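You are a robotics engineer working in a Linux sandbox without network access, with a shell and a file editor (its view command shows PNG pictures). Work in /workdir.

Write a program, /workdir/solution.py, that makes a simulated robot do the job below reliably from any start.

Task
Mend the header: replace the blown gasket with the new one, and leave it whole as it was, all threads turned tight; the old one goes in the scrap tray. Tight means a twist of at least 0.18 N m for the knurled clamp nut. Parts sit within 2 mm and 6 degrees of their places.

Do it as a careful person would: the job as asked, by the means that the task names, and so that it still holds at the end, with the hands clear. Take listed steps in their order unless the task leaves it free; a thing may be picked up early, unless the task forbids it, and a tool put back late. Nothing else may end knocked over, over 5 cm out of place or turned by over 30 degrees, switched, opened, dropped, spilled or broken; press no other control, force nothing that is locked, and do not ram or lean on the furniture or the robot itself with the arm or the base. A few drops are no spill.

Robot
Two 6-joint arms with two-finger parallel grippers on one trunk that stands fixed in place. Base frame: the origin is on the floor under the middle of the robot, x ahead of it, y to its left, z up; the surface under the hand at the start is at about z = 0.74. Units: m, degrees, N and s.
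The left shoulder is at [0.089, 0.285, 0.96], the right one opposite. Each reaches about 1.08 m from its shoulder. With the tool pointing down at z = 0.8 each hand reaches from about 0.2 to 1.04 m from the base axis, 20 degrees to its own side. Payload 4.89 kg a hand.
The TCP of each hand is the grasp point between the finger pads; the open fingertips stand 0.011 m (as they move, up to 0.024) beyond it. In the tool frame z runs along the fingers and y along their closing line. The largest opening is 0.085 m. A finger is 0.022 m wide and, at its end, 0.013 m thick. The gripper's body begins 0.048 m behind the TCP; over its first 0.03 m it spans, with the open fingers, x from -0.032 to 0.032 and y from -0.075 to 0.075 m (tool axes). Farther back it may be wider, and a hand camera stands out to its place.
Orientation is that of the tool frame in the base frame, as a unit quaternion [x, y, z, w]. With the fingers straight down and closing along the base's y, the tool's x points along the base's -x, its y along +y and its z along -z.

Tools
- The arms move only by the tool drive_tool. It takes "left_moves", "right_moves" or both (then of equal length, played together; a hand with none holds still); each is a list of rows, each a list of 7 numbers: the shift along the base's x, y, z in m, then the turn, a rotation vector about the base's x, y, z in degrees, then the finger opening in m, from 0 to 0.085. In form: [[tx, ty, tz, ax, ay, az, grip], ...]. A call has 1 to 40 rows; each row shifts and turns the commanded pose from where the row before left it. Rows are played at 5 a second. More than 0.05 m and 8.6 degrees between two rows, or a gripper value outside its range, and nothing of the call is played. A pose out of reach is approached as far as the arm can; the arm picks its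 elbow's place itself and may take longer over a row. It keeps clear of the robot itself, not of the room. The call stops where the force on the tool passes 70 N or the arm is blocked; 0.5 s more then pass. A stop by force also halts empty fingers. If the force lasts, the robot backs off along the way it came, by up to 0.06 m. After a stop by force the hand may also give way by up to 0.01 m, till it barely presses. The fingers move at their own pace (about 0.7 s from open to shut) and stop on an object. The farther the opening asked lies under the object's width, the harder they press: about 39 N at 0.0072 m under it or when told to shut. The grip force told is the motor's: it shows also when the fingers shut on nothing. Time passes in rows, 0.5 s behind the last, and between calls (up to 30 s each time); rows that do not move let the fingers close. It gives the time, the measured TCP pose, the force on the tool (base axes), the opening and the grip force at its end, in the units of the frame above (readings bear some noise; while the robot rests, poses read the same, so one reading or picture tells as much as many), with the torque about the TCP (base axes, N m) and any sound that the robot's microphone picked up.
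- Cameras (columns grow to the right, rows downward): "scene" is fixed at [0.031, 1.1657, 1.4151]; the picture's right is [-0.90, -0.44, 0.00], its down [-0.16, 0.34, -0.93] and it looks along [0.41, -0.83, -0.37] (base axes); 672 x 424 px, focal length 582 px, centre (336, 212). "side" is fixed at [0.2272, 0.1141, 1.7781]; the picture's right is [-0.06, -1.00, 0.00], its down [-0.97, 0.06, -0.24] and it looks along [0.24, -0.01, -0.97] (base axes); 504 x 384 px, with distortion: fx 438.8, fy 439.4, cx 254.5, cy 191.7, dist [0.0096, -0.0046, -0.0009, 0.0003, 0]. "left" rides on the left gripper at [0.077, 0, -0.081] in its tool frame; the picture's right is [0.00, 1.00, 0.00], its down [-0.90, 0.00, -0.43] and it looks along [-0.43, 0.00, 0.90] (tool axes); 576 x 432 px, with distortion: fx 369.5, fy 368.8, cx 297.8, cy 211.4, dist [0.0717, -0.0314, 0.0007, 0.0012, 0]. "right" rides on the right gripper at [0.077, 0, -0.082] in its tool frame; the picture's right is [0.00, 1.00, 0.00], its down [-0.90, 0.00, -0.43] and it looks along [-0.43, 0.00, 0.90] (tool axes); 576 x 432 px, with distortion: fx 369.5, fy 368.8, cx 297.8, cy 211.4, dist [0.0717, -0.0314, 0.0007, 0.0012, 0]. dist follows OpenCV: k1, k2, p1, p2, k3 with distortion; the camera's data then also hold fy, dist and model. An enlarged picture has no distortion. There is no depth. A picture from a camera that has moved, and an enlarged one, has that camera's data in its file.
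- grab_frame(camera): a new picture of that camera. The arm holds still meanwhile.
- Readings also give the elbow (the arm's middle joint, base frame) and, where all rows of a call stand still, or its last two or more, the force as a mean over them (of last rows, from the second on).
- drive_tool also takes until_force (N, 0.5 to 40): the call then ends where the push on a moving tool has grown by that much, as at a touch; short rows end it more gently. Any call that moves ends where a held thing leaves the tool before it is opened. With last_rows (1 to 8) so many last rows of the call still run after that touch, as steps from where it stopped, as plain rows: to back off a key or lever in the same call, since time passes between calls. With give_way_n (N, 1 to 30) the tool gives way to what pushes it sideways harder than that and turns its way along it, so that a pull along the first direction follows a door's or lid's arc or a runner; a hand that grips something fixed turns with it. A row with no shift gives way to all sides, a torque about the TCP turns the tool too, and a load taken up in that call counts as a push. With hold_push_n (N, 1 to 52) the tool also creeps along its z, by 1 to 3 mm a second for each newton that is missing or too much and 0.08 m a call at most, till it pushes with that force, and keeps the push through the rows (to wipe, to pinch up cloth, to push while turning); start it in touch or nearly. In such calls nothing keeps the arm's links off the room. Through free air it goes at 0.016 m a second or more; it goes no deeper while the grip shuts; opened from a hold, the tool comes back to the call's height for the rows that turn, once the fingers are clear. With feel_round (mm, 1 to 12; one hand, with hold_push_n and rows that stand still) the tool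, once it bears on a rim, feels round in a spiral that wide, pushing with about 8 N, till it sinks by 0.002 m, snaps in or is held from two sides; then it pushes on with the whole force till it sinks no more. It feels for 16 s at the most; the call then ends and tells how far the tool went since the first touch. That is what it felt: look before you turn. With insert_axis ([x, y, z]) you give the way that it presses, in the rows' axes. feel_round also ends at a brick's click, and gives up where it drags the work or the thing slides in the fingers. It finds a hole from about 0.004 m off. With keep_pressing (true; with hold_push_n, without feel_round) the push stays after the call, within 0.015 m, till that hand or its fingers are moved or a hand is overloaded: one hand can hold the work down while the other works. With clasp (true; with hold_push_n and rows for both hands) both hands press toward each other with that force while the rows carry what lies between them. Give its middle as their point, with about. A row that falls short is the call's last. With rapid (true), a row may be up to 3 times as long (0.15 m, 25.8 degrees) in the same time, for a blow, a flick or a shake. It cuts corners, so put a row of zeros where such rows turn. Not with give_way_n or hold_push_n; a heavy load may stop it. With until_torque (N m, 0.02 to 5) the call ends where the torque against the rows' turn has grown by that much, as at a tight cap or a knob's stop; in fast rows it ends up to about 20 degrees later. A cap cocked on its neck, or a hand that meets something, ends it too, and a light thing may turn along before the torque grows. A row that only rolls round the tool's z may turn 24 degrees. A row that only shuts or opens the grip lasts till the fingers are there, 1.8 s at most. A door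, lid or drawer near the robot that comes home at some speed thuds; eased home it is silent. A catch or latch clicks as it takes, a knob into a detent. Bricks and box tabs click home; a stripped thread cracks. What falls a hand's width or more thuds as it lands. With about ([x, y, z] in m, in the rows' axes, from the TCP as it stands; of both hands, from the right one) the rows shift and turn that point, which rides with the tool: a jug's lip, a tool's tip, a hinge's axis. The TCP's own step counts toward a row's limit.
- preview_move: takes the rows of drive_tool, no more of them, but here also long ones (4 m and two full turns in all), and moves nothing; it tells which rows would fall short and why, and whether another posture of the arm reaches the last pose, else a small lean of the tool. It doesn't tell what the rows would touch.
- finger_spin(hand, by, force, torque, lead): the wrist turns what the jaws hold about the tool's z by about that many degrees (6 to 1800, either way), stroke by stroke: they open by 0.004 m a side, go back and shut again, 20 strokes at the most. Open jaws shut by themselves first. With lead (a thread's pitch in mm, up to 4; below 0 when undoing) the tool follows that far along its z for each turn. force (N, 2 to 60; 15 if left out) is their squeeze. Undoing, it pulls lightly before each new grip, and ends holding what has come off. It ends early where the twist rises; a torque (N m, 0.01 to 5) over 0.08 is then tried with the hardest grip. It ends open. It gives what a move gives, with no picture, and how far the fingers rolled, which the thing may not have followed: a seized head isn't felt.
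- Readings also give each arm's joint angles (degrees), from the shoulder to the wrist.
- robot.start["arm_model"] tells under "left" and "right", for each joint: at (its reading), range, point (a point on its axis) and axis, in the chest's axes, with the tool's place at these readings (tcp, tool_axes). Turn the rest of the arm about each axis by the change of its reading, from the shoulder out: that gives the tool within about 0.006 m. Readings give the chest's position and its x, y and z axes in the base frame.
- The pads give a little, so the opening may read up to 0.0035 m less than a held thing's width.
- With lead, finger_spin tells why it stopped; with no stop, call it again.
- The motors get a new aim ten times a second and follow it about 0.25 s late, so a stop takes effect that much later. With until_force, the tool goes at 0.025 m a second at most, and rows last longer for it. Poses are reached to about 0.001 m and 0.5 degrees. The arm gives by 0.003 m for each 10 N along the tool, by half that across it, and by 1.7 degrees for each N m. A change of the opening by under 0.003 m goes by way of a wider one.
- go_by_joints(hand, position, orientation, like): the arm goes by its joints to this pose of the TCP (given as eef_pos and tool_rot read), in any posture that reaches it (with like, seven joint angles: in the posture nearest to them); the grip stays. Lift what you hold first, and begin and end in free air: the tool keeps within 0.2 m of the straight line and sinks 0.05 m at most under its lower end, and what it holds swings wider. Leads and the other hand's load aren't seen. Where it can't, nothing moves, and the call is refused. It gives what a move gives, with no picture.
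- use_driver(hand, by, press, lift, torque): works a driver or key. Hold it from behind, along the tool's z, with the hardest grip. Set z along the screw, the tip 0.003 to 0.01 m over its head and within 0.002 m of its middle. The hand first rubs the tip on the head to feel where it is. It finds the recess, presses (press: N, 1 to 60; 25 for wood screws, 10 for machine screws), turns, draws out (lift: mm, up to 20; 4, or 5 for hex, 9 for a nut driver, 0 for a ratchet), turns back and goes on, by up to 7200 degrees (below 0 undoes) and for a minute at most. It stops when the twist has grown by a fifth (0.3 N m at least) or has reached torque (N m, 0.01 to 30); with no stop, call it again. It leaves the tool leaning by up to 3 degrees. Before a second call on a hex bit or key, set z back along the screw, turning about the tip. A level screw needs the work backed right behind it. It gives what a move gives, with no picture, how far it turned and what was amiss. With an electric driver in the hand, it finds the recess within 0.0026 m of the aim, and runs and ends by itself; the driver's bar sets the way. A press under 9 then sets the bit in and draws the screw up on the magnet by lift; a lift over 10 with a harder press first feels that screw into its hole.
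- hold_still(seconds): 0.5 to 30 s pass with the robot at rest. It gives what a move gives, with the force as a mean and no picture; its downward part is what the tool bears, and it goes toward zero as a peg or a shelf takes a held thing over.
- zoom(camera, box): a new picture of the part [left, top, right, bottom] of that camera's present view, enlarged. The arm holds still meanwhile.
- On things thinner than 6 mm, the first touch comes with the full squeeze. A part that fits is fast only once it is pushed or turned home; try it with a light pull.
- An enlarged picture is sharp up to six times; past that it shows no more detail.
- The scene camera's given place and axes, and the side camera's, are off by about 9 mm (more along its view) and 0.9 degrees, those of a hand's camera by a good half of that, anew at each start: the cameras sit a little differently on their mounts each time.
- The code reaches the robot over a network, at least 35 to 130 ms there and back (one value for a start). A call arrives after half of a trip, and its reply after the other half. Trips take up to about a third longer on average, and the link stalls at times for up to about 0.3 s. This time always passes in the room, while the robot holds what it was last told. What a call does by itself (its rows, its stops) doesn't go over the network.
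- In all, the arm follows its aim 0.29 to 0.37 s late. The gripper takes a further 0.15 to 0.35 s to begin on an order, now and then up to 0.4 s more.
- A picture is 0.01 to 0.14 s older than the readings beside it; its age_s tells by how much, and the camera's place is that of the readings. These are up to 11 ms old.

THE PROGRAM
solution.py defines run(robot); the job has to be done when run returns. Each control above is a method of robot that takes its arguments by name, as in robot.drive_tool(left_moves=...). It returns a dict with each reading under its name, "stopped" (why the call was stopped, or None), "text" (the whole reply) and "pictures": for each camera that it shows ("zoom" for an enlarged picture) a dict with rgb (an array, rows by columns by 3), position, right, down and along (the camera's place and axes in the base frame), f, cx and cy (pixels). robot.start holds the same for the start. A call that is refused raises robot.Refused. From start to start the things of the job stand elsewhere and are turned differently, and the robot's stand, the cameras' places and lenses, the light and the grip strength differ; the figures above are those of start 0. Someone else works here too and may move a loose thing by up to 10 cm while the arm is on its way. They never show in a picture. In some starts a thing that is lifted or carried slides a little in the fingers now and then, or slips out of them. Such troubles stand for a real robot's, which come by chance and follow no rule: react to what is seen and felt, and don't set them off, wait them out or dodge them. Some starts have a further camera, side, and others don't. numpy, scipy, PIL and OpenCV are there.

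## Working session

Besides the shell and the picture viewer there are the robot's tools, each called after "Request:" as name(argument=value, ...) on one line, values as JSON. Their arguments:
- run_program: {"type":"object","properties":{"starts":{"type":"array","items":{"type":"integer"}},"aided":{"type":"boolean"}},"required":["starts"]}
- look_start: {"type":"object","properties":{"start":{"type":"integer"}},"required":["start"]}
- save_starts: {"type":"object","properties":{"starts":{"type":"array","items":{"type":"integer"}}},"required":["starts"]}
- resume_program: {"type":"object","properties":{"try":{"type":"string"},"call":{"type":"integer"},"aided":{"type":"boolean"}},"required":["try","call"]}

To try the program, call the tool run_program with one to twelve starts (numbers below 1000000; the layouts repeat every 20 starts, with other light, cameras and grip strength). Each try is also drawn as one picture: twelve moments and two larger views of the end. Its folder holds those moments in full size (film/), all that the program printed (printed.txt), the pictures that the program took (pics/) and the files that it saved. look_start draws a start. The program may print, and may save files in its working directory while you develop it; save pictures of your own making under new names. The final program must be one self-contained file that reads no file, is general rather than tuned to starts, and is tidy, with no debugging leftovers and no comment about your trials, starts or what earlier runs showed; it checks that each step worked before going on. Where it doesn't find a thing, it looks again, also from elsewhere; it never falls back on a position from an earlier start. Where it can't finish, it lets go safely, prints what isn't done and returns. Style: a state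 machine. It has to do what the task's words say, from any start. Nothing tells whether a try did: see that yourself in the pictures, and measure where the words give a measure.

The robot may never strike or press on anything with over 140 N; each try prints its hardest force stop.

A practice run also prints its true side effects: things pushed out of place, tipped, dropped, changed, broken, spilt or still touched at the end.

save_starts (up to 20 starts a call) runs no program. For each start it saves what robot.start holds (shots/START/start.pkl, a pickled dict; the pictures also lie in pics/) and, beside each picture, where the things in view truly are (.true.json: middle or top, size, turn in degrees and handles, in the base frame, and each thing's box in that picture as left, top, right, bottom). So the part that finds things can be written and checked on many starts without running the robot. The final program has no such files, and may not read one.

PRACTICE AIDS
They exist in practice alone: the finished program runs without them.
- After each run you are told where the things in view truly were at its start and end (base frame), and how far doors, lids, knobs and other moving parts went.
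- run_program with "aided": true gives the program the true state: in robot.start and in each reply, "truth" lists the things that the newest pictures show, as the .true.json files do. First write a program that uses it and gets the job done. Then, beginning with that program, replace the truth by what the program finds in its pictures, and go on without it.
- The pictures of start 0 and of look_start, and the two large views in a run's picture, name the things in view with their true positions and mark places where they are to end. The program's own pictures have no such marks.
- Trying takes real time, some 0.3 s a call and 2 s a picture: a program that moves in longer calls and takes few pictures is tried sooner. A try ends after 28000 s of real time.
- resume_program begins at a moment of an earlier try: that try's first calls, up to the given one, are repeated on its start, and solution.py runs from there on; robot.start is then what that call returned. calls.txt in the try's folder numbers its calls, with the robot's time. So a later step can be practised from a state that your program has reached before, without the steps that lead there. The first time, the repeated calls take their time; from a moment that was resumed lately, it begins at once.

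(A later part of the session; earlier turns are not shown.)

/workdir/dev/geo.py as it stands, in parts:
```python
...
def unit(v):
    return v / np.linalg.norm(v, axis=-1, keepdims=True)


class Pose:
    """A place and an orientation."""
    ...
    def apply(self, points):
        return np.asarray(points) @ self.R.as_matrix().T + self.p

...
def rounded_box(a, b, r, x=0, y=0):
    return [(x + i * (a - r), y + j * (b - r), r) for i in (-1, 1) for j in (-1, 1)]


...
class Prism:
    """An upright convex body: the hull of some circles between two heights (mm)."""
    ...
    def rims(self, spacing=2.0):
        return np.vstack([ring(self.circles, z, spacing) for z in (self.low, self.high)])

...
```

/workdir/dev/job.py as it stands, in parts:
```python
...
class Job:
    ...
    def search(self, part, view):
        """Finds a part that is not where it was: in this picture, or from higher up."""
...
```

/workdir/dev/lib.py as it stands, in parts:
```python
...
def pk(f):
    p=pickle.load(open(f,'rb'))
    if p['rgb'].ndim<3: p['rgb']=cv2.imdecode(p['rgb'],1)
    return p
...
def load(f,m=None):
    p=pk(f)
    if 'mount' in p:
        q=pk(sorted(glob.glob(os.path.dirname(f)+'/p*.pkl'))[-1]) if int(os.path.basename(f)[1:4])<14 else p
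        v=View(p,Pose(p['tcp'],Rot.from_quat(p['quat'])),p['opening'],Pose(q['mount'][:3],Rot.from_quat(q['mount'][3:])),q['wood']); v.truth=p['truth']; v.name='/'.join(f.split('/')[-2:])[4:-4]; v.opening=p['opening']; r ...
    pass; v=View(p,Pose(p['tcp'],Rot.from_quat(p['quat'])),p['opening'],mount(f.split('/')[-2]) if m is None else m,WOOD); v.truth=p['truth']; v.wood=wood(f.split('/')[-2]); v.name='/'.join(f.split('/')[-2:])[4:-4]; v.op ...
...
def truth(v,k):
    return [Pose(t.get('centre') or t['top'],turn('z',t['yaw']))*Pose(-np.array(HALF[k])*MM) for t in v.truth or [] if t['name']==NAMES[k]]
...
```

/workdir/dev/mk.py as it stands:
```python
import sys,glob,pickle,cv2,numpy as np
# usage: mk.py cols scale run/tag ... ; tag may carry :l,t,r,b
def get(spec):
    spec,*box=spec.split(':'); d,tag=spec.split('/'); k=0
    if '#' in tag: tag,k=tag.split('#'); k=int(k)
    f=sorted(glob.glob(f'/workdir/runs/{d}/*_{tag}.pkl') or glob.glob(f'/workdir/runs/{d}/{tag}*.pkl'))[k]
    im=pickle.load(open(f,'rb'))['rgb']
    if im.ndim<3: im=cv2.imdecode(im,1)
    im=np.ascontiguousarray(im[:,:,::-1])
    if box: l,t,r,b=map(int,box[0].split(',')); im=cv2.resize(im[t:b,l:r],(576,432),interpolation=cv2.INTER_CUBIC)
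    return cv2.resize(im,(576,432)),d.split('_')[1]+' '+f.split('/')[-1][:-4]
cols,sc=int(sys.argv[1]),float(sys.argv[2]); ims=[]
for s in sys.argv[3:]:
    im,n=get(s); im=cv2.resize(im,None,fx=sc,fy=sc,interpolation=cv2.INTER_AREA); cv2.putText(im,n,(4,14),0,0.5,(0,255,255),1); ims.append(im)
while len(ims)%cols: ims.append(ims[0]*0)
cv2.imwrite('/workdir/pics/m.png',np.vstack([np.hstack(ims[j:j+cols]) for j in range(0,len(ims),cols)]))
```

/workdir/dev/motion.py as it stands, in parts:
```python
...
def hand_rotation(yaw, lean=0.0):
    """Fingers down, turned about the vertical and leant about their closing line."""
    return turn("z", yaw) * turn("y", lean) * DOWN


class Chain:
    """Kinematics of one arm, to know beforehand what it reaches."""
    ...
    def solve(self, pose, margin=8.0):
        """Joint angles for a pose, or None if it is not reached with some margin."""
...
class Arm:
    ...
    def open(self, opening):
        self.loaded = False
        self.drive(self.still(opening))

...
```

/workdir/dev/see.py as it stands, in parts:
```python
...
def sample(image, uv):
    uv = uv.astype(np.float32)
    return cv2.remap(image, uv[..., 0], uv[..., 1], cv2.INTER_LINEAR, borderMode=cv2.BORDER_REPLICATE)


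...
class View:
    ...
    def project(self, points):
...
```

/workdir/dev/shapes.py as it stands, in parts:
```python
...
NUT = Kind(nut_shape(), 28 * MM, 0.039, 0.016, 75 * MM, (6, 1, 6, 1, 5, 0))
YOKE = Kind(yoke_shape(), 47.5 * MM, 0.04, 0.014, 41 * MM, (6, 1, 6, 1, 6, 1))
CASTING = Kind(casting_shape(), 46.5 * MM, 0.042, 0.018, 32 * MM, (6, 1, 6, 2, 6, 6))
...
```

View /workdir/pics/m.png

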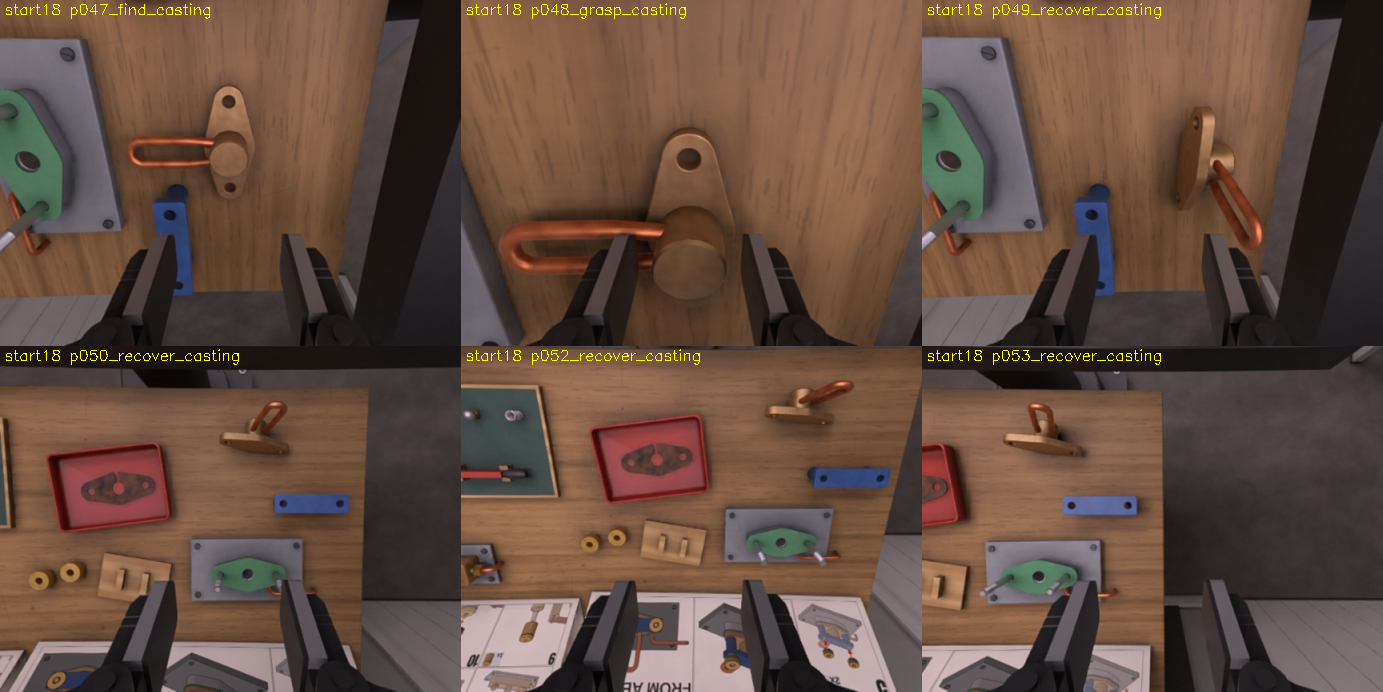

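```bash
cd /workdir/runs; echo == 16; grep -v -E "  fit|  pic" 022_start16/trace.txt | grep -E "^[0-9]+ #[0-9]+ (FIND|GRASP|LIFT)" | cut -c1-120 | awk '{print}' | sed -n '1,60p' | awk '{k=$3" "$4" "$5; printf "%s %s %s| ", $1,$3,$4}'; echo; echo == 20; grep -v -E "  fit|  pic" 022_start20/trace.txt | awk '$1>=440' | cut -c1-150 | head -50
```

```text
== 16
0 FIND_HEADER None| 33 FIND first| 130 LIFT first| 149 FIND first| 152 FIND second| 230 LIFT second| 247 FIND second| 250 FIND yoke| 253 GRASP yoke| 260 LIFT yoke| 277 FIND yoke| 278 FIND casting| 282 GRASP casting| 289 LIFT casting| 330 FIND casting| 332 FIND old| 335 GRASP old| 342 LIFT old| 362 FIND old| 364 FIND new| 367 GRASP new| 374 LIFT new| 396 FIND new| 398 FIND casting| 401 GRASP casting| 408 LIFT casting| 428 FIND casting| 430 FIND yoke| 433 GRASP yoke| 440 LIFT yoke| 459 FIND yoke| 461 FIND first| 466 GRASP first| 471 FIND first| 475 FIND first| 478 GRASP first| 484 FIND first| 488 GRASP first| 501 LIFT first| 516 FIND first| 605 FIND second| 610 GRASP second| 620 LIFT second| 636 FIND second| 725 FIND first| 
== 20
440 #237   hold True [-0.3  0.  48.3] at [527.5 125.3 835.5] yaw -90.0 tilt 0.3 err [ 0.5  0.3 -0.5] 0.0 tilt 0
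443 #239   hold True [-0.3  0.1 48.3] at [527.3 124.6 822.1] yaw -90.0 tilt 0.5 err [ 0.3 -0.4  0.1] 0.0 tilt 0
445 #240   stop [0.5275, 0.1242, 0.852] [-3.7, 2.3, -2.9] [0.03, 0.04, 0.06] the force on the tool changed by as much as was asked; the c
446 #241   stop [0.5277, 0.1246, 0.8504] [-0.9, 1.5, -2.1] [-0.02, 0.05, 0.0] the force on the tool changed by as much as was asked; the c
448 #242   stop [0.5274, 0.1244, 0.8491] [-0.5, 1.5, -2.3] [0.04, 0.03, 0.03] the force on the tool changed by as much as was asked; the c
451 #244 FIND yoke the header at [526.7 125.2 780.9] yaw -89.9 tilt 0.0 err [-0.3  0.2 -0.1] 0.1 tilt 0
453 #246 FIND first nut the header at [426.5  51.  740.1] yaw -120.0 tilt 0.1 err [ 0.5 -0.   0.1] -0.0 tilt 0
456 #248 GRASP first nut the header at [426.3  50.6 739.9] yaw -120.0 tilt 0.3 err [ 0.3 -0.4 -0.1] -0.0 tilt 0
469 #258 LIFT first nut the header at [426.4  50.5 740. ] yaw -120.0 tilt 0.2 err [-0.6 -0.5  0. ] -0.0 tilt 0
472 #261   hold True [ 0.8  0.1 27.8] at [424.8  50.9 859.4] yaw -120.0 tilt 0.2 err [-0.2 -0.1  0.4] -0.0 tilt 0
472 #261 PUT_ON first nut the header at [424.8  50.9 859.4] yaw -120.0 tilt 0.2 err [-0.2 -0.1  0.4] -0.0 tilt 0
475 #263   hold True [ 0.8  0.1 27.9] at [527.5  89.7 861.1] yaw -120.0 tilt 0.3 err [-0.5 -0.3  0.1] -0.0 tilt 0
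480 #268   hold True [ 0.7  0.1 28. ] at [526.3  89.1 834.5] yaw -120.0 tilt 0.3 err [ 0.3 -0.9  0.5] -0.0 tilt 0
483 #272   hold True [ 0.7  0.1 28.1] at [526.5  90.2 835.3] yaw -120.0 tilt 0.2 err [-0.5 -0.8  0.3] -0.0 tilt 0
486 #273   stop [0.527, 0.0903, 0.851] [1.8, -1.6, -1.4] [-0.01, 0.03, -0.02] the force on the tool changed by as much as was asked; the c
487 #275   hold True [ 1.1  0.1 28.1] at [526.9  89.2 822.9] yaw -120.0 tilt 0.5 err [-0.1 -0.8  0.9] -0.0 tilt 0
488 #276   stop [0.527, 0.0903, 0.851] [-0.6, -0.4, 0.5] [-0.06, 0.01, -0.01] the force on the tool changed by as much as was asked; the c
491 #278 FIND first nut the header at [526.9  89.2 822.9] yaw -120.0 tilt 0.5 err [-0.1 -0.8  0.9] -0.0 tilt 0
493 #280 SCREW_DOWN first nut the header at [527.   89.1 823.1] yaw -120.0 tilt 0.4 err [-0.  -0.9  1.1] -0.0 tilt 0
562 #300   stop [0.5274, 0.0899, 0.8417] [0.9, 0.7, 0.9] [0.07, -0.03, -0.14] the torque grew by the amount asked; the commanded pose is n
579 #305   stop [0.5265, 0.0906, 0.844] [-0.3, 0.8, 0.3] [0.01, 0.01, -0.01] the twist at the wrist rose to the torque asked for
579 #305 FIND second nut the header at [525.8  19.1 740.2] yaw -149.9 tilt 0.1 err [-0.2  0.1  0.2] 0.1 tilt 0
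584 #308 GRASP second nut the header at [525.6  19.6 740.6] yaw -149.9 tilt 0.2 err [-0.4  0.6  0.6] 0.1 tilt 0
590 #312 FIND second nut the header at [525.6  19.6 740.6] yaw -149.9 tilt 0.2 err [-0.4  0.6  0.6] 0.1 tilt 0
595 #315 GRASP second nut the header at [525.9  19.9 741.1] yaw -149.9 tilt 0.4 err [-0.1  0.9  1.1] 0.1 tilt 0
602 #320 FIND second nut the header at [525.9  19.9 741.1] yaw -149.9 tilt 0.4 err [-0.1  0.9  1.1] 0.1 tilt 0
607 #323 GRASP second nut the header at [525.8  20.  741.4] yaw -149.9 tilt 0.7 err [-0.2  1.   1.4] 0.1 tilt 0
615 #329 FIND second nut the header at [525.8  20.  741.4] yaw -149.9 tilt 0.7 err [-0.2  1.   1.4] 0.1 tilt 0
619 #332 GRASP second nut the header at [525.8  20.  741.6] yaw -149.9 tilt 0.8 err [-0.2  1.   1.6] 0.1 tilt 0
627 #338 FIND second nut the header at [525.8  20.  741.6] yaw -149.9 tilt 0.8 err [-0.2  1.   1.6] 0.1 tilt 0
637 #345   search second nut at [525.5  19.2 741.6] yaw -0.0 tilt 0.0 err [-0.5  0.2  1.6] -0.0 tilt 0
637 #345 FIND second nut the header at [525.5  19.2 741.6] yaw -0.0 tilt 0.0 err [-0.5  0.2  1.6] -0.0 tilt 0
642 #347 GRASP second nut the header at [525.8  18.8 741.3] yaw -0.0 tilt 0.2 err [-0.2 -0.2  1.3] -0.0 tilt 0
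654 #357 LIFT second nut the header at [525.8  18.  741.2] yaw -0.0 tilt 0.2 err [-1.2 -1.   1.2] -0.0 tilt 0
658 #360   hold True [-0.1 -0.2 29. ] at [526.4  15.6 858.5] yaw -0.0 tilt 0.9 err [ 0.4 -0.4  0.5] -0.0 tilt 1
658 #360 PUT_ON second nut the header at [526.4  15.6 858.5] yaw -0.0 tilt 0.9 err [ 0.4 -0.4  0.5] -0.0 tilt 1
660 #362   hold True [-0.2 -0.1 29.2] at [527.3 158.7 859.8] yaw 0.1 tilt 0.2 err [ 0.3 -1.3  0.8] 0.1 tilt 0
665 #367   hold True [-0.3 -0.1 29.2] at [526.3 160.  835.1] yaw 0.1 tilt 0.3 err [-0.7 -1.   1.1] 0.1 tilt 0
668 #368   stop [0.5274, 0.159, 0.8524] [-0.2, -0.9, -0.4] [-0.02, -0.02, 0.03] the force on the tool changed by as much as was asked; the c
669 #370   hold True [-0.2 -0.1 29.5] at [527.1 159.3 822.9] yaw 0.1 tilt 0.2 err [ 0.1 -0.7  0.9] 0.1 tilt 0
670 #371   stop [0.5274, 0.159, 0.8524] [0.2, 0.3, 0.2] [0.01, -0.03, 0.02] the force on the tool changed by as much as was asked; the c
673 #373 FIND second nut the header at [527.1 159.3 822.9] yaw 0.1 tilt 0.2 err [ 0.1 -0.7  0.9] 0.1 tilt 0
675 #375 SCREW_DOWN second nut the header at [526.8 159.3 822.8] yaw 0.1 tilt 0.3 err [-0.2 -0.7  0.8] 0.1 tilt 0
747 #395   stop [0.5264, 0.1608, 0.8426] [-0.9, -0.7, 0.0] [0.03, -0.03, -0.16] the torque grew by the amount asked; the commanded pose is n
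766 #402   stop [0.5266, 0.1602, 0.8439] [0.4, -0.2, 0.1] [0.0, 0.01, -0.01] the twist at the wrist rose to the torque asked for
766 #402 FIND first nut the header at [526.8  90.2 814.9] yaw -89.9 tilt 0.0 err [-0.2  0.2 -0.1] 0.1 tilt 0
770 #405 SCREW_DOWN first nut the header at [526.6  90.5 815. ] yaw -89.9 tilt 0.1 err [-0.4  0.5  0. ] 0.1 tilt 0
793 #414   stop [0.5267, 0.0907, 0.8436] [0.2, -0.2, 0.4] [-0.02, -0.02, -0.02] the twist at the wrist rose to the torque asked for
793 #414 FINISH first nut the header at [526.8  90.2 814.9] yaw -89.9 tilt 0.0 err [-0.2  0.2 -0.1] 0.1 tilt 0
```

```bash
cd /workdir/runs; cat > ../dev/ev.py <<'E'
import sys,re,glob
# ev.py run-prefix : unusual events in traces
for d in sorted(glob.glob(f'/workdir/runs/{sys.argv[1]}*')):
    L=[l.rstrip() for l in open(d+'/trace.txt')]
    st=[l for l in L if re.match(r'\d+ #\d+ [A-Z_]{3}',l)]
    out=[]
    for a,b in zip(st,st[1:]):
        A,B=a.split()[2],b.split()[2]
        if (A,B) in (('GRASP','FIND'),('LIFT','FIND'),('PUT_ON','PUT_ON'),('LAY_DOWN','LAY_DOWN'),('UNSCREW','FIND')) or B=='RECOVER' or (A,B)==('SCREW_DOWN','FIND') and a.split()[3]==b.split()[3] and 0: out.append(' '.join(b.split()[:2])+f' {A}>{B} '+' '.join(a.split()[3:5]))
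    for l in L:
        if '  search' in l or 'hold False' in l: out.append(' '.join(l.split()[:5]))
        m=re.search(r'hold True.*err \[(.*?)\] (\S+)',l)
        if m and max(abs(float(x)) for x in m[1].split()[:2])>2: out.append(l[:150])
    print(d.split('/')[-1],'; '.join(sorted(out,key=lambda s:int(s.split()[0]))))
E
python3 ../dev/ev.py 022
```

```text
022_start15 
022_start16 471 #249 GRASP>FIND first nut; 475 #252 search first nut; 484 #256 GRASP>FIND first nut
022_start17 
022_start18 418 #213 LIFT>RECOVER casting the
022_start19 
022_start20 590 #312 GRASP>FIND second nut; 602 #320 GRASP>FIND second nut; 615 #329 GRASP>FIND second nut; 627 #338 GRASP>FIND second nut; 637 #345 search second nut
022_start21 345 #161 search new gasket
022_start22 
022_start23 
022_start24 
022_start25 
022_start32 139 #51 LIFT>RECOVER first nut; 142 #54 search first nut; 298 #122 LIFT>RECOVER yoke the; 301 #125 search yoke at; 351 #158 LIFT>RECOVER casting the; 354 #161 search casting at
```

```bash
cd /workdir/runs; awk '$1>=579 && $1<=660' 022_start20/trace.txt | cut -c1-110 | grep -v -E "FIND|GRASP"; echo; awk '$1>=461 && $1<=502' 022_start16/trace.txt | cut -c1-130;  awk '$1>=20 && $1<=346' 022_start21/trace.txt | grep -E "fit|new gasket" | sed -n '1,8p;$p' | cut -c1-130; awk '$1>=340 && $1<=346' 022_start21/trace.txt | cut -c1-130; ls 022_start20 | grep secondnut | tail -16 | tr '\n' ' '
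```

```text
579 #305   stop [0.5265, 0.0906, 0.844] [-0.3, 0.8, 0.3] [0.01, 0.01, -0.01] the twist at the wrist rose to th
584 #308   pic p067_find_secondnut
584 #308     fit 0.84 paint 0.58 [525.6  19.6 740.6]
590 #312   pic p068_grasp_secondnut
595 #315   pic p069_find_secondnut
595 #315     fit 0.80 paint 1.00 [525.9  19.9 741.1]
602 #320   pic p070_grasp_secondnut
607 #323   pic p071_find_secondnut
607 #323     fit 0.84 paint 0.80 [525.8  20.  741.4]
615 #329   pic p072_grasp_secondnut
619 #332   pic p073_find_secondnut
619 #332     fit 0.84 paint 0.41 [525.8  20.  741.6]
627 #338   pic p074_grasp_secondnut
631 #341   pic p075_find_secondnut
631 #341     fit 0.83 paint 0.26 [525.7  19.9 741.9]
631 #341     fit 0.83 paint 0.30 [525.7  20.2 742.3]
635 #343   pic p076_find_secondnut
635 #343     fit 0.54 paint 0.00 [397.8 -24.8 741.9]
637 #345   pic p077_find_secondnut
637 #345     fit 0.81 paint 1.00 [525.5  19.2 741.6]
637 #345   search second nut at [525.5  19.2 741.6] yaw -0.0 tilt 0.0 err [-0.5  0.2  1.6] -0.0 tilt 0
642 #347   pic p078_find_secondnut
642 #347     fit 0.84 paint 1.00 [525.8  18.8 741.3]
650 #353   pic p079_grasp_secondnut
650 #353     fit 0.80 paint 0.96 [525.8  18.  741.2]
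654 #357 LIFT second nut the header at [525.8  18.  741.2] yaw -0.0 tilt 0.2 err [-1.2 -1.   1.2] -0.0 tilt 0
658 #360   pic p080_lift_secondnut
658 #360     fit 0.82 paint 1.00 [526.3  15.4 858.8]
658 #360   hold True [-0.1 -0.2 29. ] at [526.4  15.6 858.5] yaw -0.0 tilt 0.9 err [ 0.4 -0.4  0.5] -0.0 tilt 
658 #360 PUT_ON second nut the header at [526.4  15.6 858.5] yaw -0.0 tilt 0.9 err [ 0.4 -0.4  0.5] -0.0 tilt 
660 #362   pic p081_puton_secondnut
660 #362     fit 0.83 paint 1.00 [527.3 158.6 859.9]
660 #362   hold True [-0.2 -0.1 29.2] at [527.3 158.7 859.8] yaw 0.1 tilt 0.2 err [ 0.3 -1.3  0.8] 0.1 tilt 0

461 #245   pic p060_find_yoke
461 #245     fit 0.91 paint 1.00 [527.1  25.  781.7]
461 #245 FIND first nut the header at [ 507.5 -129.9  740.5] yaw 150.1 tilt 0.2 err [-0.5  0.1  0.5] 0.1 tilt 0
466 #247   pic p061_find_firstnut
466 #247     fit 0.89 paint 1.00 [ 507.  -129.8  740.5]
466 #247 GRASP first nut the header at [ 507.  -129.8  740.5] yaw 150.1 tilt 0.3 err [-1.   0.2  0.5] 0.1 tilt 0
471 #249   stop [0.5068, -0.1297, 0.7764] [0.2, -0.1, -0.6] [0.0, 0.01, 0.01] the force on the tool changed by as much as was aske
471 #249 FIND first nut the header at [ 507.  -129.8  740.5] yaw 150.1 tilt 0.3 err [  0.  -49.8   0.5] 0.1 tilt 0
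475 #252   pic p062_find_firstnut
475 #252     fit 0.91 paint 1.00 [506.2 -80.1 741.3]
475 #252   search first nut at [506.2 -80.1 741.3] yaw -0.0 tilt 0.0 err [-0.8 -0.1  1.3] -0.0 tilt 0
475 #252 FIND first nut the header at [506.2 -80.1 741.3] yaw -0.0 tilt 0.0 err [-0.8 -0.1  1.3] -0.0 tilt 0
478 #254   pic p063_find_firstnut
478 #254     fit 0.89 paint 1.00 [506.4 -80.1 741.2]
478 #254 GRASP first nut the header at [506.4 -80.1 741.2] yaw -0.0 tilt 0.2 err [-0.6 -0.1  1.2] -0.0 tilt 0
484 #256   stop [0.5065, -0.0795, 0.7743] [-0.1, 0.3, 0.3] [0.03, 0.03, 0.03] the force on the tool changed by as much as was aske
484 #256 FIND first nut the header at [506.4 -80.1 741.2] yaw -0.0 tilt 0.2 err [-0.6 -0.1  1.2] -0.0 tilt 0
488 #259   pic p064_find_firstnut
488 #259     fit 0.89 paint 1.00 [506.4 -79.9 741.1]
488 #259 GRASP first nut the header at [506.4 -79.9 741.1] yaw -0.0 tilt 0.2 err [-0.6  0.1  1.1] -0.0 tilt 0
494 #261   stop [0.5066, -0.081, 0.7707] [0.2, -2.8, 0.2] [-0.04, -0.02, -0.03] the force on the tool changed by as much as was as
497 #265   pic p065_grasp_firstnut
497 #265     fit 0.85 paint 0.99 [506.5 -80.  741.2]
501 #269 LIFT first nut the header at [506.5 -80.  741.2] yaw -0.0 tilt 0.1 err [-0.5 -1.   1.2] -0.0 tilt 0
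33 #23     fit 0.76 paint 0.99 [427.1  75.  740.3]
33 #23     fit 0.44 paint 0.01 [456.2  41.9 740.2]
33 #23     fit 0.64 paint 1.00 [ 489.5 -121.7  741.3]
33 #23     fit 0.93 paint 0.82 [303.1 -19.5 738.9]
55 #25     fit 0.76 paint 1.00 [426.9  39.6 815.7]
134 #53     fit 0.79 paint 0.99 [426.5  39.7 861.7]
138 #55     fit 0.84 paint 1.00 [ 321.8 -125.4  863.4]
151 #62     fit 0.87 paint 1.00 [ 322.3 -125.9  740.6]
345 #161 FIND new gasket the header at [ 472.2 -119.5  759.2] yaw 95.2 tilt 0.1 err [0.2 0.5 1.2] 0.2 tilt 0
340 #157 FIND old gasket the tray at [303.2 -19.2 744.3] yaw -75.7 tilt 0.0 err [ 0.2 -0.2  0.3] 0.3 tilt 0
341 #159   pic p036_find_oldgasket
341 #159     fit 0.94 paint 0.97 [303.2 -19.4 744. ]
341 #159 FIND new gasket the header at [ 489.5 -121.7  741.3] yaw 116.0 tilt 0.1 err [ 17.5  -1.7 -16.7] 21.0 tilt 0
345 #161   pic p037_find_newgasket
345 #161     fit 0.29 paint 0.01 [427.1  75.  769.8]
345 #161     fit 0.97 paint 1.00 [ 472.2 -119.5  759.2]
345 #161   search new gasket at [ 472.2 -119.5  759.2] yaw 95.2 tilt 0.1 err [0.2 0.5 1.2] 0.2 tilt 0
345 #161 FIND new gasket the header at [ 472.2 -119.5  759.2] yaw 95.2 tilt 0.1 err [0.2 0.5 1.2] 0.2 tilt 0
p070_grasp_secondnut.pkl p071_find_secondnut.pkl p072_grasp_secondnut.pkl p073_find_secondnut.pkl p074_grasp_secondnut.pkl p075_find_secondnut.pkl p076_find_secondnut.pkl p077_find_secondnut.pkl p078_find_secondnut.pkl p079_grasp_secondnut.pkl p080_lift_secondnut.pkl p081_puton_secondnut.pkl p082_puton_secondnut.pkl p083_puton_secondnut.pkl p084_find_secondnut.pkl p085_screwdown_secondnut.pkl 
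```

```bash
cd /workdir/dev; python3 mk.py 3 0.8 022_start20/p067 022_start20/p068 022_start20/p075 022_start16/p061 022_start16/p062 022_start16/p065
```

```text
(no output)
```

View /workdir/pics/m.png

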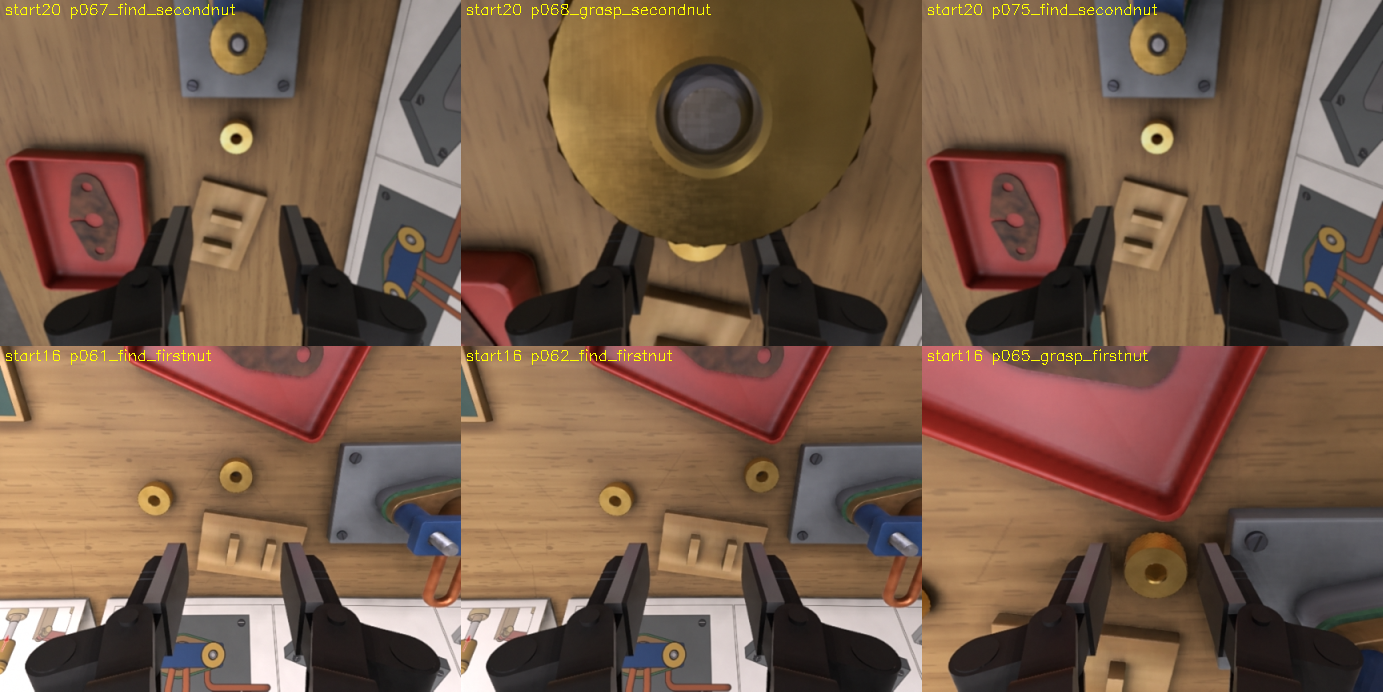

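```bash
cd /workdir/dev; python3 - <<'E'
from lib import *
p=pk(glob.glob('/workdir/runs/022_start18/p049*')[0])
for t in p['truth']:
    if 'casting' in t['name'] or 'yoke' in t['name']: print(t)
for r,ns in (('18',(211,212,213,214)),('32',(50,51,121,122,157,158))):
    for l in json.load(open(f'/workdir/runs/022_start{r}/log.json')):
        if l['n'] in ns: print(r,l['n'],l['t'],l['pos'],l['op'],l['gf'],l['sound'],(l['stopped'] or '')[:80])
for n in ('067','073','075'):
    v=load(glob.glob(f'/workdir/runs/022_start20/p{n}*')[0]); t=[x for x in truth(v,'nut') if x.p[2]<0.76][0]
    uv=v.project(t.apply(NUT.shape.paint[0][1]))[None]
    print(np.percentile(sample(v.lab,uv)[0,:,0],[10,50,90]),np.percentile(sample(v.tint,uv)[0]-v.wood,[10,50,90],axis=0).T, sample(v.rgb,uv)[0].mean(0))
E
sed -n 1,3p /workdir/runs/022_start18/calls.txt | cut -c1-200; ls /workdir/runs/022_start18 | grep -v pkl
```

```text
{'name': 'header casting', 'centre': [0.243, 0.193, 0.784], 'size': [0.092, 0.098, 0.033], 'yaw': -98.0, 'tilt': 105, 'foot_top_z': [0.723, 0.846]}
{'name': 'clamp yoke', 'centre': [0.337, 0.255, 0.757], 'size': [0.092, 0.024, 0.034], 'yaw': -90.0, 'tilt': 0, 'foot_top_z': [0.74, 0.774]}
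18 211 414.5 [0.2911, 0.1756, 0.7852] 0.0278 41.0 None 
18 212 415.8 [0.2918, 0.1753, 0.7935] 0.0278 40.9 None 
18 213 418.1 [0.2902, 0.1761, 0.8886] 0.0181 0.0 None stopped in row 6 (left hand): the held thing left the tool; the commanded pose i
18 214 419.3 [0.2902, 0.1761, 0.8886] 0.0419 0.1 None 
32 50 136.4 [0.8775, 0.0903, 0.8569] 0.0258 37.2 None 
32 51 138.7 [0.8773, 0.0908, 0.8901] 0.0156 0.0 None stopped in row 7 (left hand): the held thing left the tool; the commanded pose i
32 121 295.7 [0.8769, 0.1253, 0.8295] 0.0239 40.0 None 
32 122 298.1 [0.8772, 0.1243, 0.8651] 0.0136 0.0 None stopped in row 10 (left hand): the held thing left the tool; the commanded pose 
32 158 351.3 [0.8769, 0.1242, 0.8905] 0.0184 0.0 None 
[79.79 85.66 89.13] [[-0.22 -0.17 -0.1 ]
 [-0.15 -0.08  0.  ]] [230.71 213.36 142.57]
[79.57 84.86 88.08] [[-0.22 -0.18 -0.1 ]
 [-0.14 -0.07  0.01]] [227.86 211.43 141.79]
[78.59 84.27 87.62] [[-0.23 -0.18 -0.11]
 [-0.14 -0.06  0.02]] [224.79 209.39 141.54]
1 3.3 s drive_tool
2 6.8 s drive_tool
3 6.9 s grab_frame
calls.txt
film
film.png
log.json
pics
printed.txt
solution.py
trace.txt
```

```bash
cd /workdir/dev; cp -r /workdir/dev /workdir/dev_v1; for s in /workdir/runs/022_*; do echo -n "$(ls $s | grep -c lift_casting) "; done; echo; python3 - <<'E'
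from lib import *
from scipy.optimize import minimize
from scipy.spatial import ConvexHull
def stable(name,bodies,com):
    P=np.vstack([b.rims(0.7)[:,:3] for b in bodies])*1e3-com
    P=P[ConvexHull(P).vertices]
    rng=np.random.default_rng(0); U=unit(rng.normal(size=(1500,3))); 
    h=lambda U:(-U@P.T).max(-1)
    for it in range(1500):
        V=unit(U+rng.normal(size=U.shape)*0.02); b=h(V)<h(U); U[b]=V[b]
    U[:,0]=abs(U[:,0])
    if name!='casting': U[:,1]=abs(U[:,1])
    if name=='nut': U=np.c_[0*U[:,0],np.hypot(U[:,0],U[:,1]),U[:,2]]
    out=[]
    for u in U:
        for o in out:
            if o[0]@u>0.995: o[1]+=1; break
        else: out.append([u,1])
    for u,n in sorted(out,key=lambda o:-o[1])[:8]: print(name,u,'tilt %.0f'%np.degrees(np.arccos(u[2])),'share %.2f'%(n/len(U)),'h %.1f'%h(u[None])[0])
stable('nut',NUT.shape.bodies,np.array([0,0,9.7]))
stable('yoke',YOKE.shape.bodies,np.array([0,0,23]))
stable('casting',CASTING.shape.bodies[:2]+[Prism(rounded_box(10,31,9,y=43),13,19)],np.array([0,5,12]))
E
```

```text
6 6 6 5 3 3 3 3 3 5 3 4 
nut [0. 1. 0.] tilt 90 share 0.40 h 12.4
nut [ 0.  0. -1.] tilt 180 share 0.26 h 6.5
nut [0.   0.76 0.65] tilt 50 share 0.22 h 12.4
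nut [0. 0. 1.] tilt 0 share 0.12 h 9.7
yoke [0.   0.99 0.11] tilt 84 share 0.62 h 11.7
yoke [ 0.  0. -1.] tilt 180 share 0.25 h 10.6
yoke [0. 0. 1.] tilt 0 share 0.10 h 23.0
yoke [1.   0.   0.08] tilt 86 share 0.03 h 45.6
yoke [ 0.    0.9  -0.43] tilt 115 share 0.00 h 15.4
yoke [ 0.    0.69 -0.72] tilt 136 share 0.00 h 16.0
casting [ 0. -0. -1.] tilt 180 share 0.40 h 19.6
casting [ 0. -0.  1.] tilt 0 share 0.38 h 11.8
casting [ 0.25  0.94 -0.24] tilt 104 share 0.20 h 23.0
casting [ 0.57 -0.19 -0.8 ] tilt 143 share 0.01 h 23.1
```

```bash
cd /workdir/dev; ls ../shots | head -30 | tr '\n' ' '; python3 - <<'E'
from lib import *
st=pickle.load(open('/workdir/shots/0/start.pkl','rb'))
c=Chain(st,'left')
print(c.point,c.axis,c.range,c.tcp,sep='\n')
def pts(q):
    R,t,out=np.eye(3),np.zeros(3),[]
    for point,axis,a in zip(c.point,c.axis,np.radians(q)-c.at):
        J=Rot.from_rotvec(axis*a).as_matrix(); out.append(R@point+t); t,R=t+R@(point-J@point),R@J
    return np.array(out)
for P in ([0.33,0.0,0.765],[0.5,0.0,0.765],[0.78,0.05,0.765]):
  for yaw in range(0,360,45):
    h=Pose(P,hand_rotation(yaw,60)); q=c.solve(h)
    print(P,yaw,None if q is None else (np.round(q),np.round(pts(q)[3:,2]-0.74,2),np.round(pts(q)[3,:2],2)))
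E
```

```text
0 1 10 11 12 13 14 15 16 17 18 19 2 3 4 5 6 7 8 9 [[0.06 0.42 0.96]
 [0.09 0.29 0.96]
 [0.19 0.44 1.37]
 [0.57 0.52 1.31]
 [0.59 0.4  1.31]
 [0.69 0.42 1.21]]
[[ 0.    0.   -1.  ]
 [-0.21  0.98  0.  ]
 [-0.21  0.98  0.  ]
 [ 0.21 -0.98  0.  ]
 [ 0.98  0.21  0.  ]
 [ 0.    0.    1.  ]]
[[-170.  170.]
 [ -95.  112.]
 [   2.  164.]
 [ -66.  273.]
 [-170.  170.]
 [-175.  175.]]
[0.69 0.42 1.07]
[0.33, 0.0, 0.765] 0 (array([29., 45., 92., 81., 65., 16.]), array([0.23, 0.23, 0.1 ]), array([0.55, 0.14]))
[0.33, 0.0, 0.765] 45 (array([ 17.,  35., 121., 118.,  40.,  44.]), array([0.21, 0.21, 0.1 ]), array([0.44, 0.29]))
[0.33, 0.0, 0.765] 90 (array([ 15.,  52., 144., 221.,  33., 118.]), array([0.11, 0.11, 0.1 ]), array([0.27, 0.36]))
[0.33, 0.0, 0.765] 135 None
[0.33, 0.0, 0.765] 180 (array([  63.,   53.,  129.,  220.,  141., -135.]), array([0.08, 0.08, 0.1 ]), array([0.2 , 0.13]))
[0.33, 0.0, 0.765] 225 (array([ 65.,  42., 108., 120., 145., -55.]), array([0.2, 0.2, 0.1]), array([ 0.26, -0.01]))
[0.33, 0.0, 0.765] 270 (array([ 55.,  50.,  83.,  78., 119., -19.]), array([0.23, 0.23, 0.1 ]), array([ 0.4 , -0.09]))
[0.33, 0.0, 0.765] 315 (array([43., 53., 76., 69., 92., -1.]), array([0.23, 0.23, 0.1 ]), array([ 0.53, -0.02]))
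[0.5, 0.0, 0.765] 0 (array([23., 61., 60., 63., 70., 12.]), array([0.23, 0.23, 0.1 ]), array([0.71, 0.14]))
[0.5, 0.0, 0.765] 45 (array([13., 46., 93., 97., 43., 39.]), array([0.21, 0.21, 0.1 ]), array([0.6 , 0.29]))
[0.5, 0.0, 0.765] 90 (array([ 10.,  48., 124., 188.,  31., 109.]), array([0.12, 0.12, 0.1 ]), array([0.43, 0.35]))
[0.5, 0.0, 0.765] 135 None
[0.5, 0.0, 0.765] 180 (array([  45.,   56.,  118.,  224.,  128., -153.]), array([0.07, 0.07, 0.1 ]), array([0.34, 0.13]))
[0.5, 0.0, 0.765] 225 (array([ 51.,  49.,  99., 139., 150., -79.]), array([0.16, 0.16, 0.1 ]), array([0.39, 0.01]))
[0.5, 0.0, 0.765] 270 (array([ 45.,  59.,  64.,  72., 128., -27.]), array([0.22, 0.22, 0.1 ]), array([ 0.55, -0.07]))
[0.5, 0.0, 0.765] 315 (array([35., 68., 45., 53., 99., -5.]), array([0.23, 0.23, 0.1 ]), array([ 0.68, -0.01]))
[0.78, 0.05, 0.765] 0 None
[0.78, 0.05, 0.765] 45 None
[0.78, 0.05, 0.765] 90 (array([  2.,  60.,  79., 142.,  30.,  94.]), array([0.14, 0.14, 0.1 ]), array([0.68, 0.39]))
[0.78, 0.05, 0.765] 135 (array([  9.,  62.,  93., 209.,  59., 160.]), array([0.06, 0.06, 0.1 ]), array([0.59, 0.33]))
[0.78, 0.05, 0.765] 180 None
[0.78, 0.05, 0.765] 225 (array([  32.,   67.,   68.,  156.,  148., -114.]), array([0.11, 0.11, 0.1 ]), array([0.62, 0.06]))
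[0.78, 0.05, 0.765] 270 None
[0.78, 0.05, 0.765] 315 None
```

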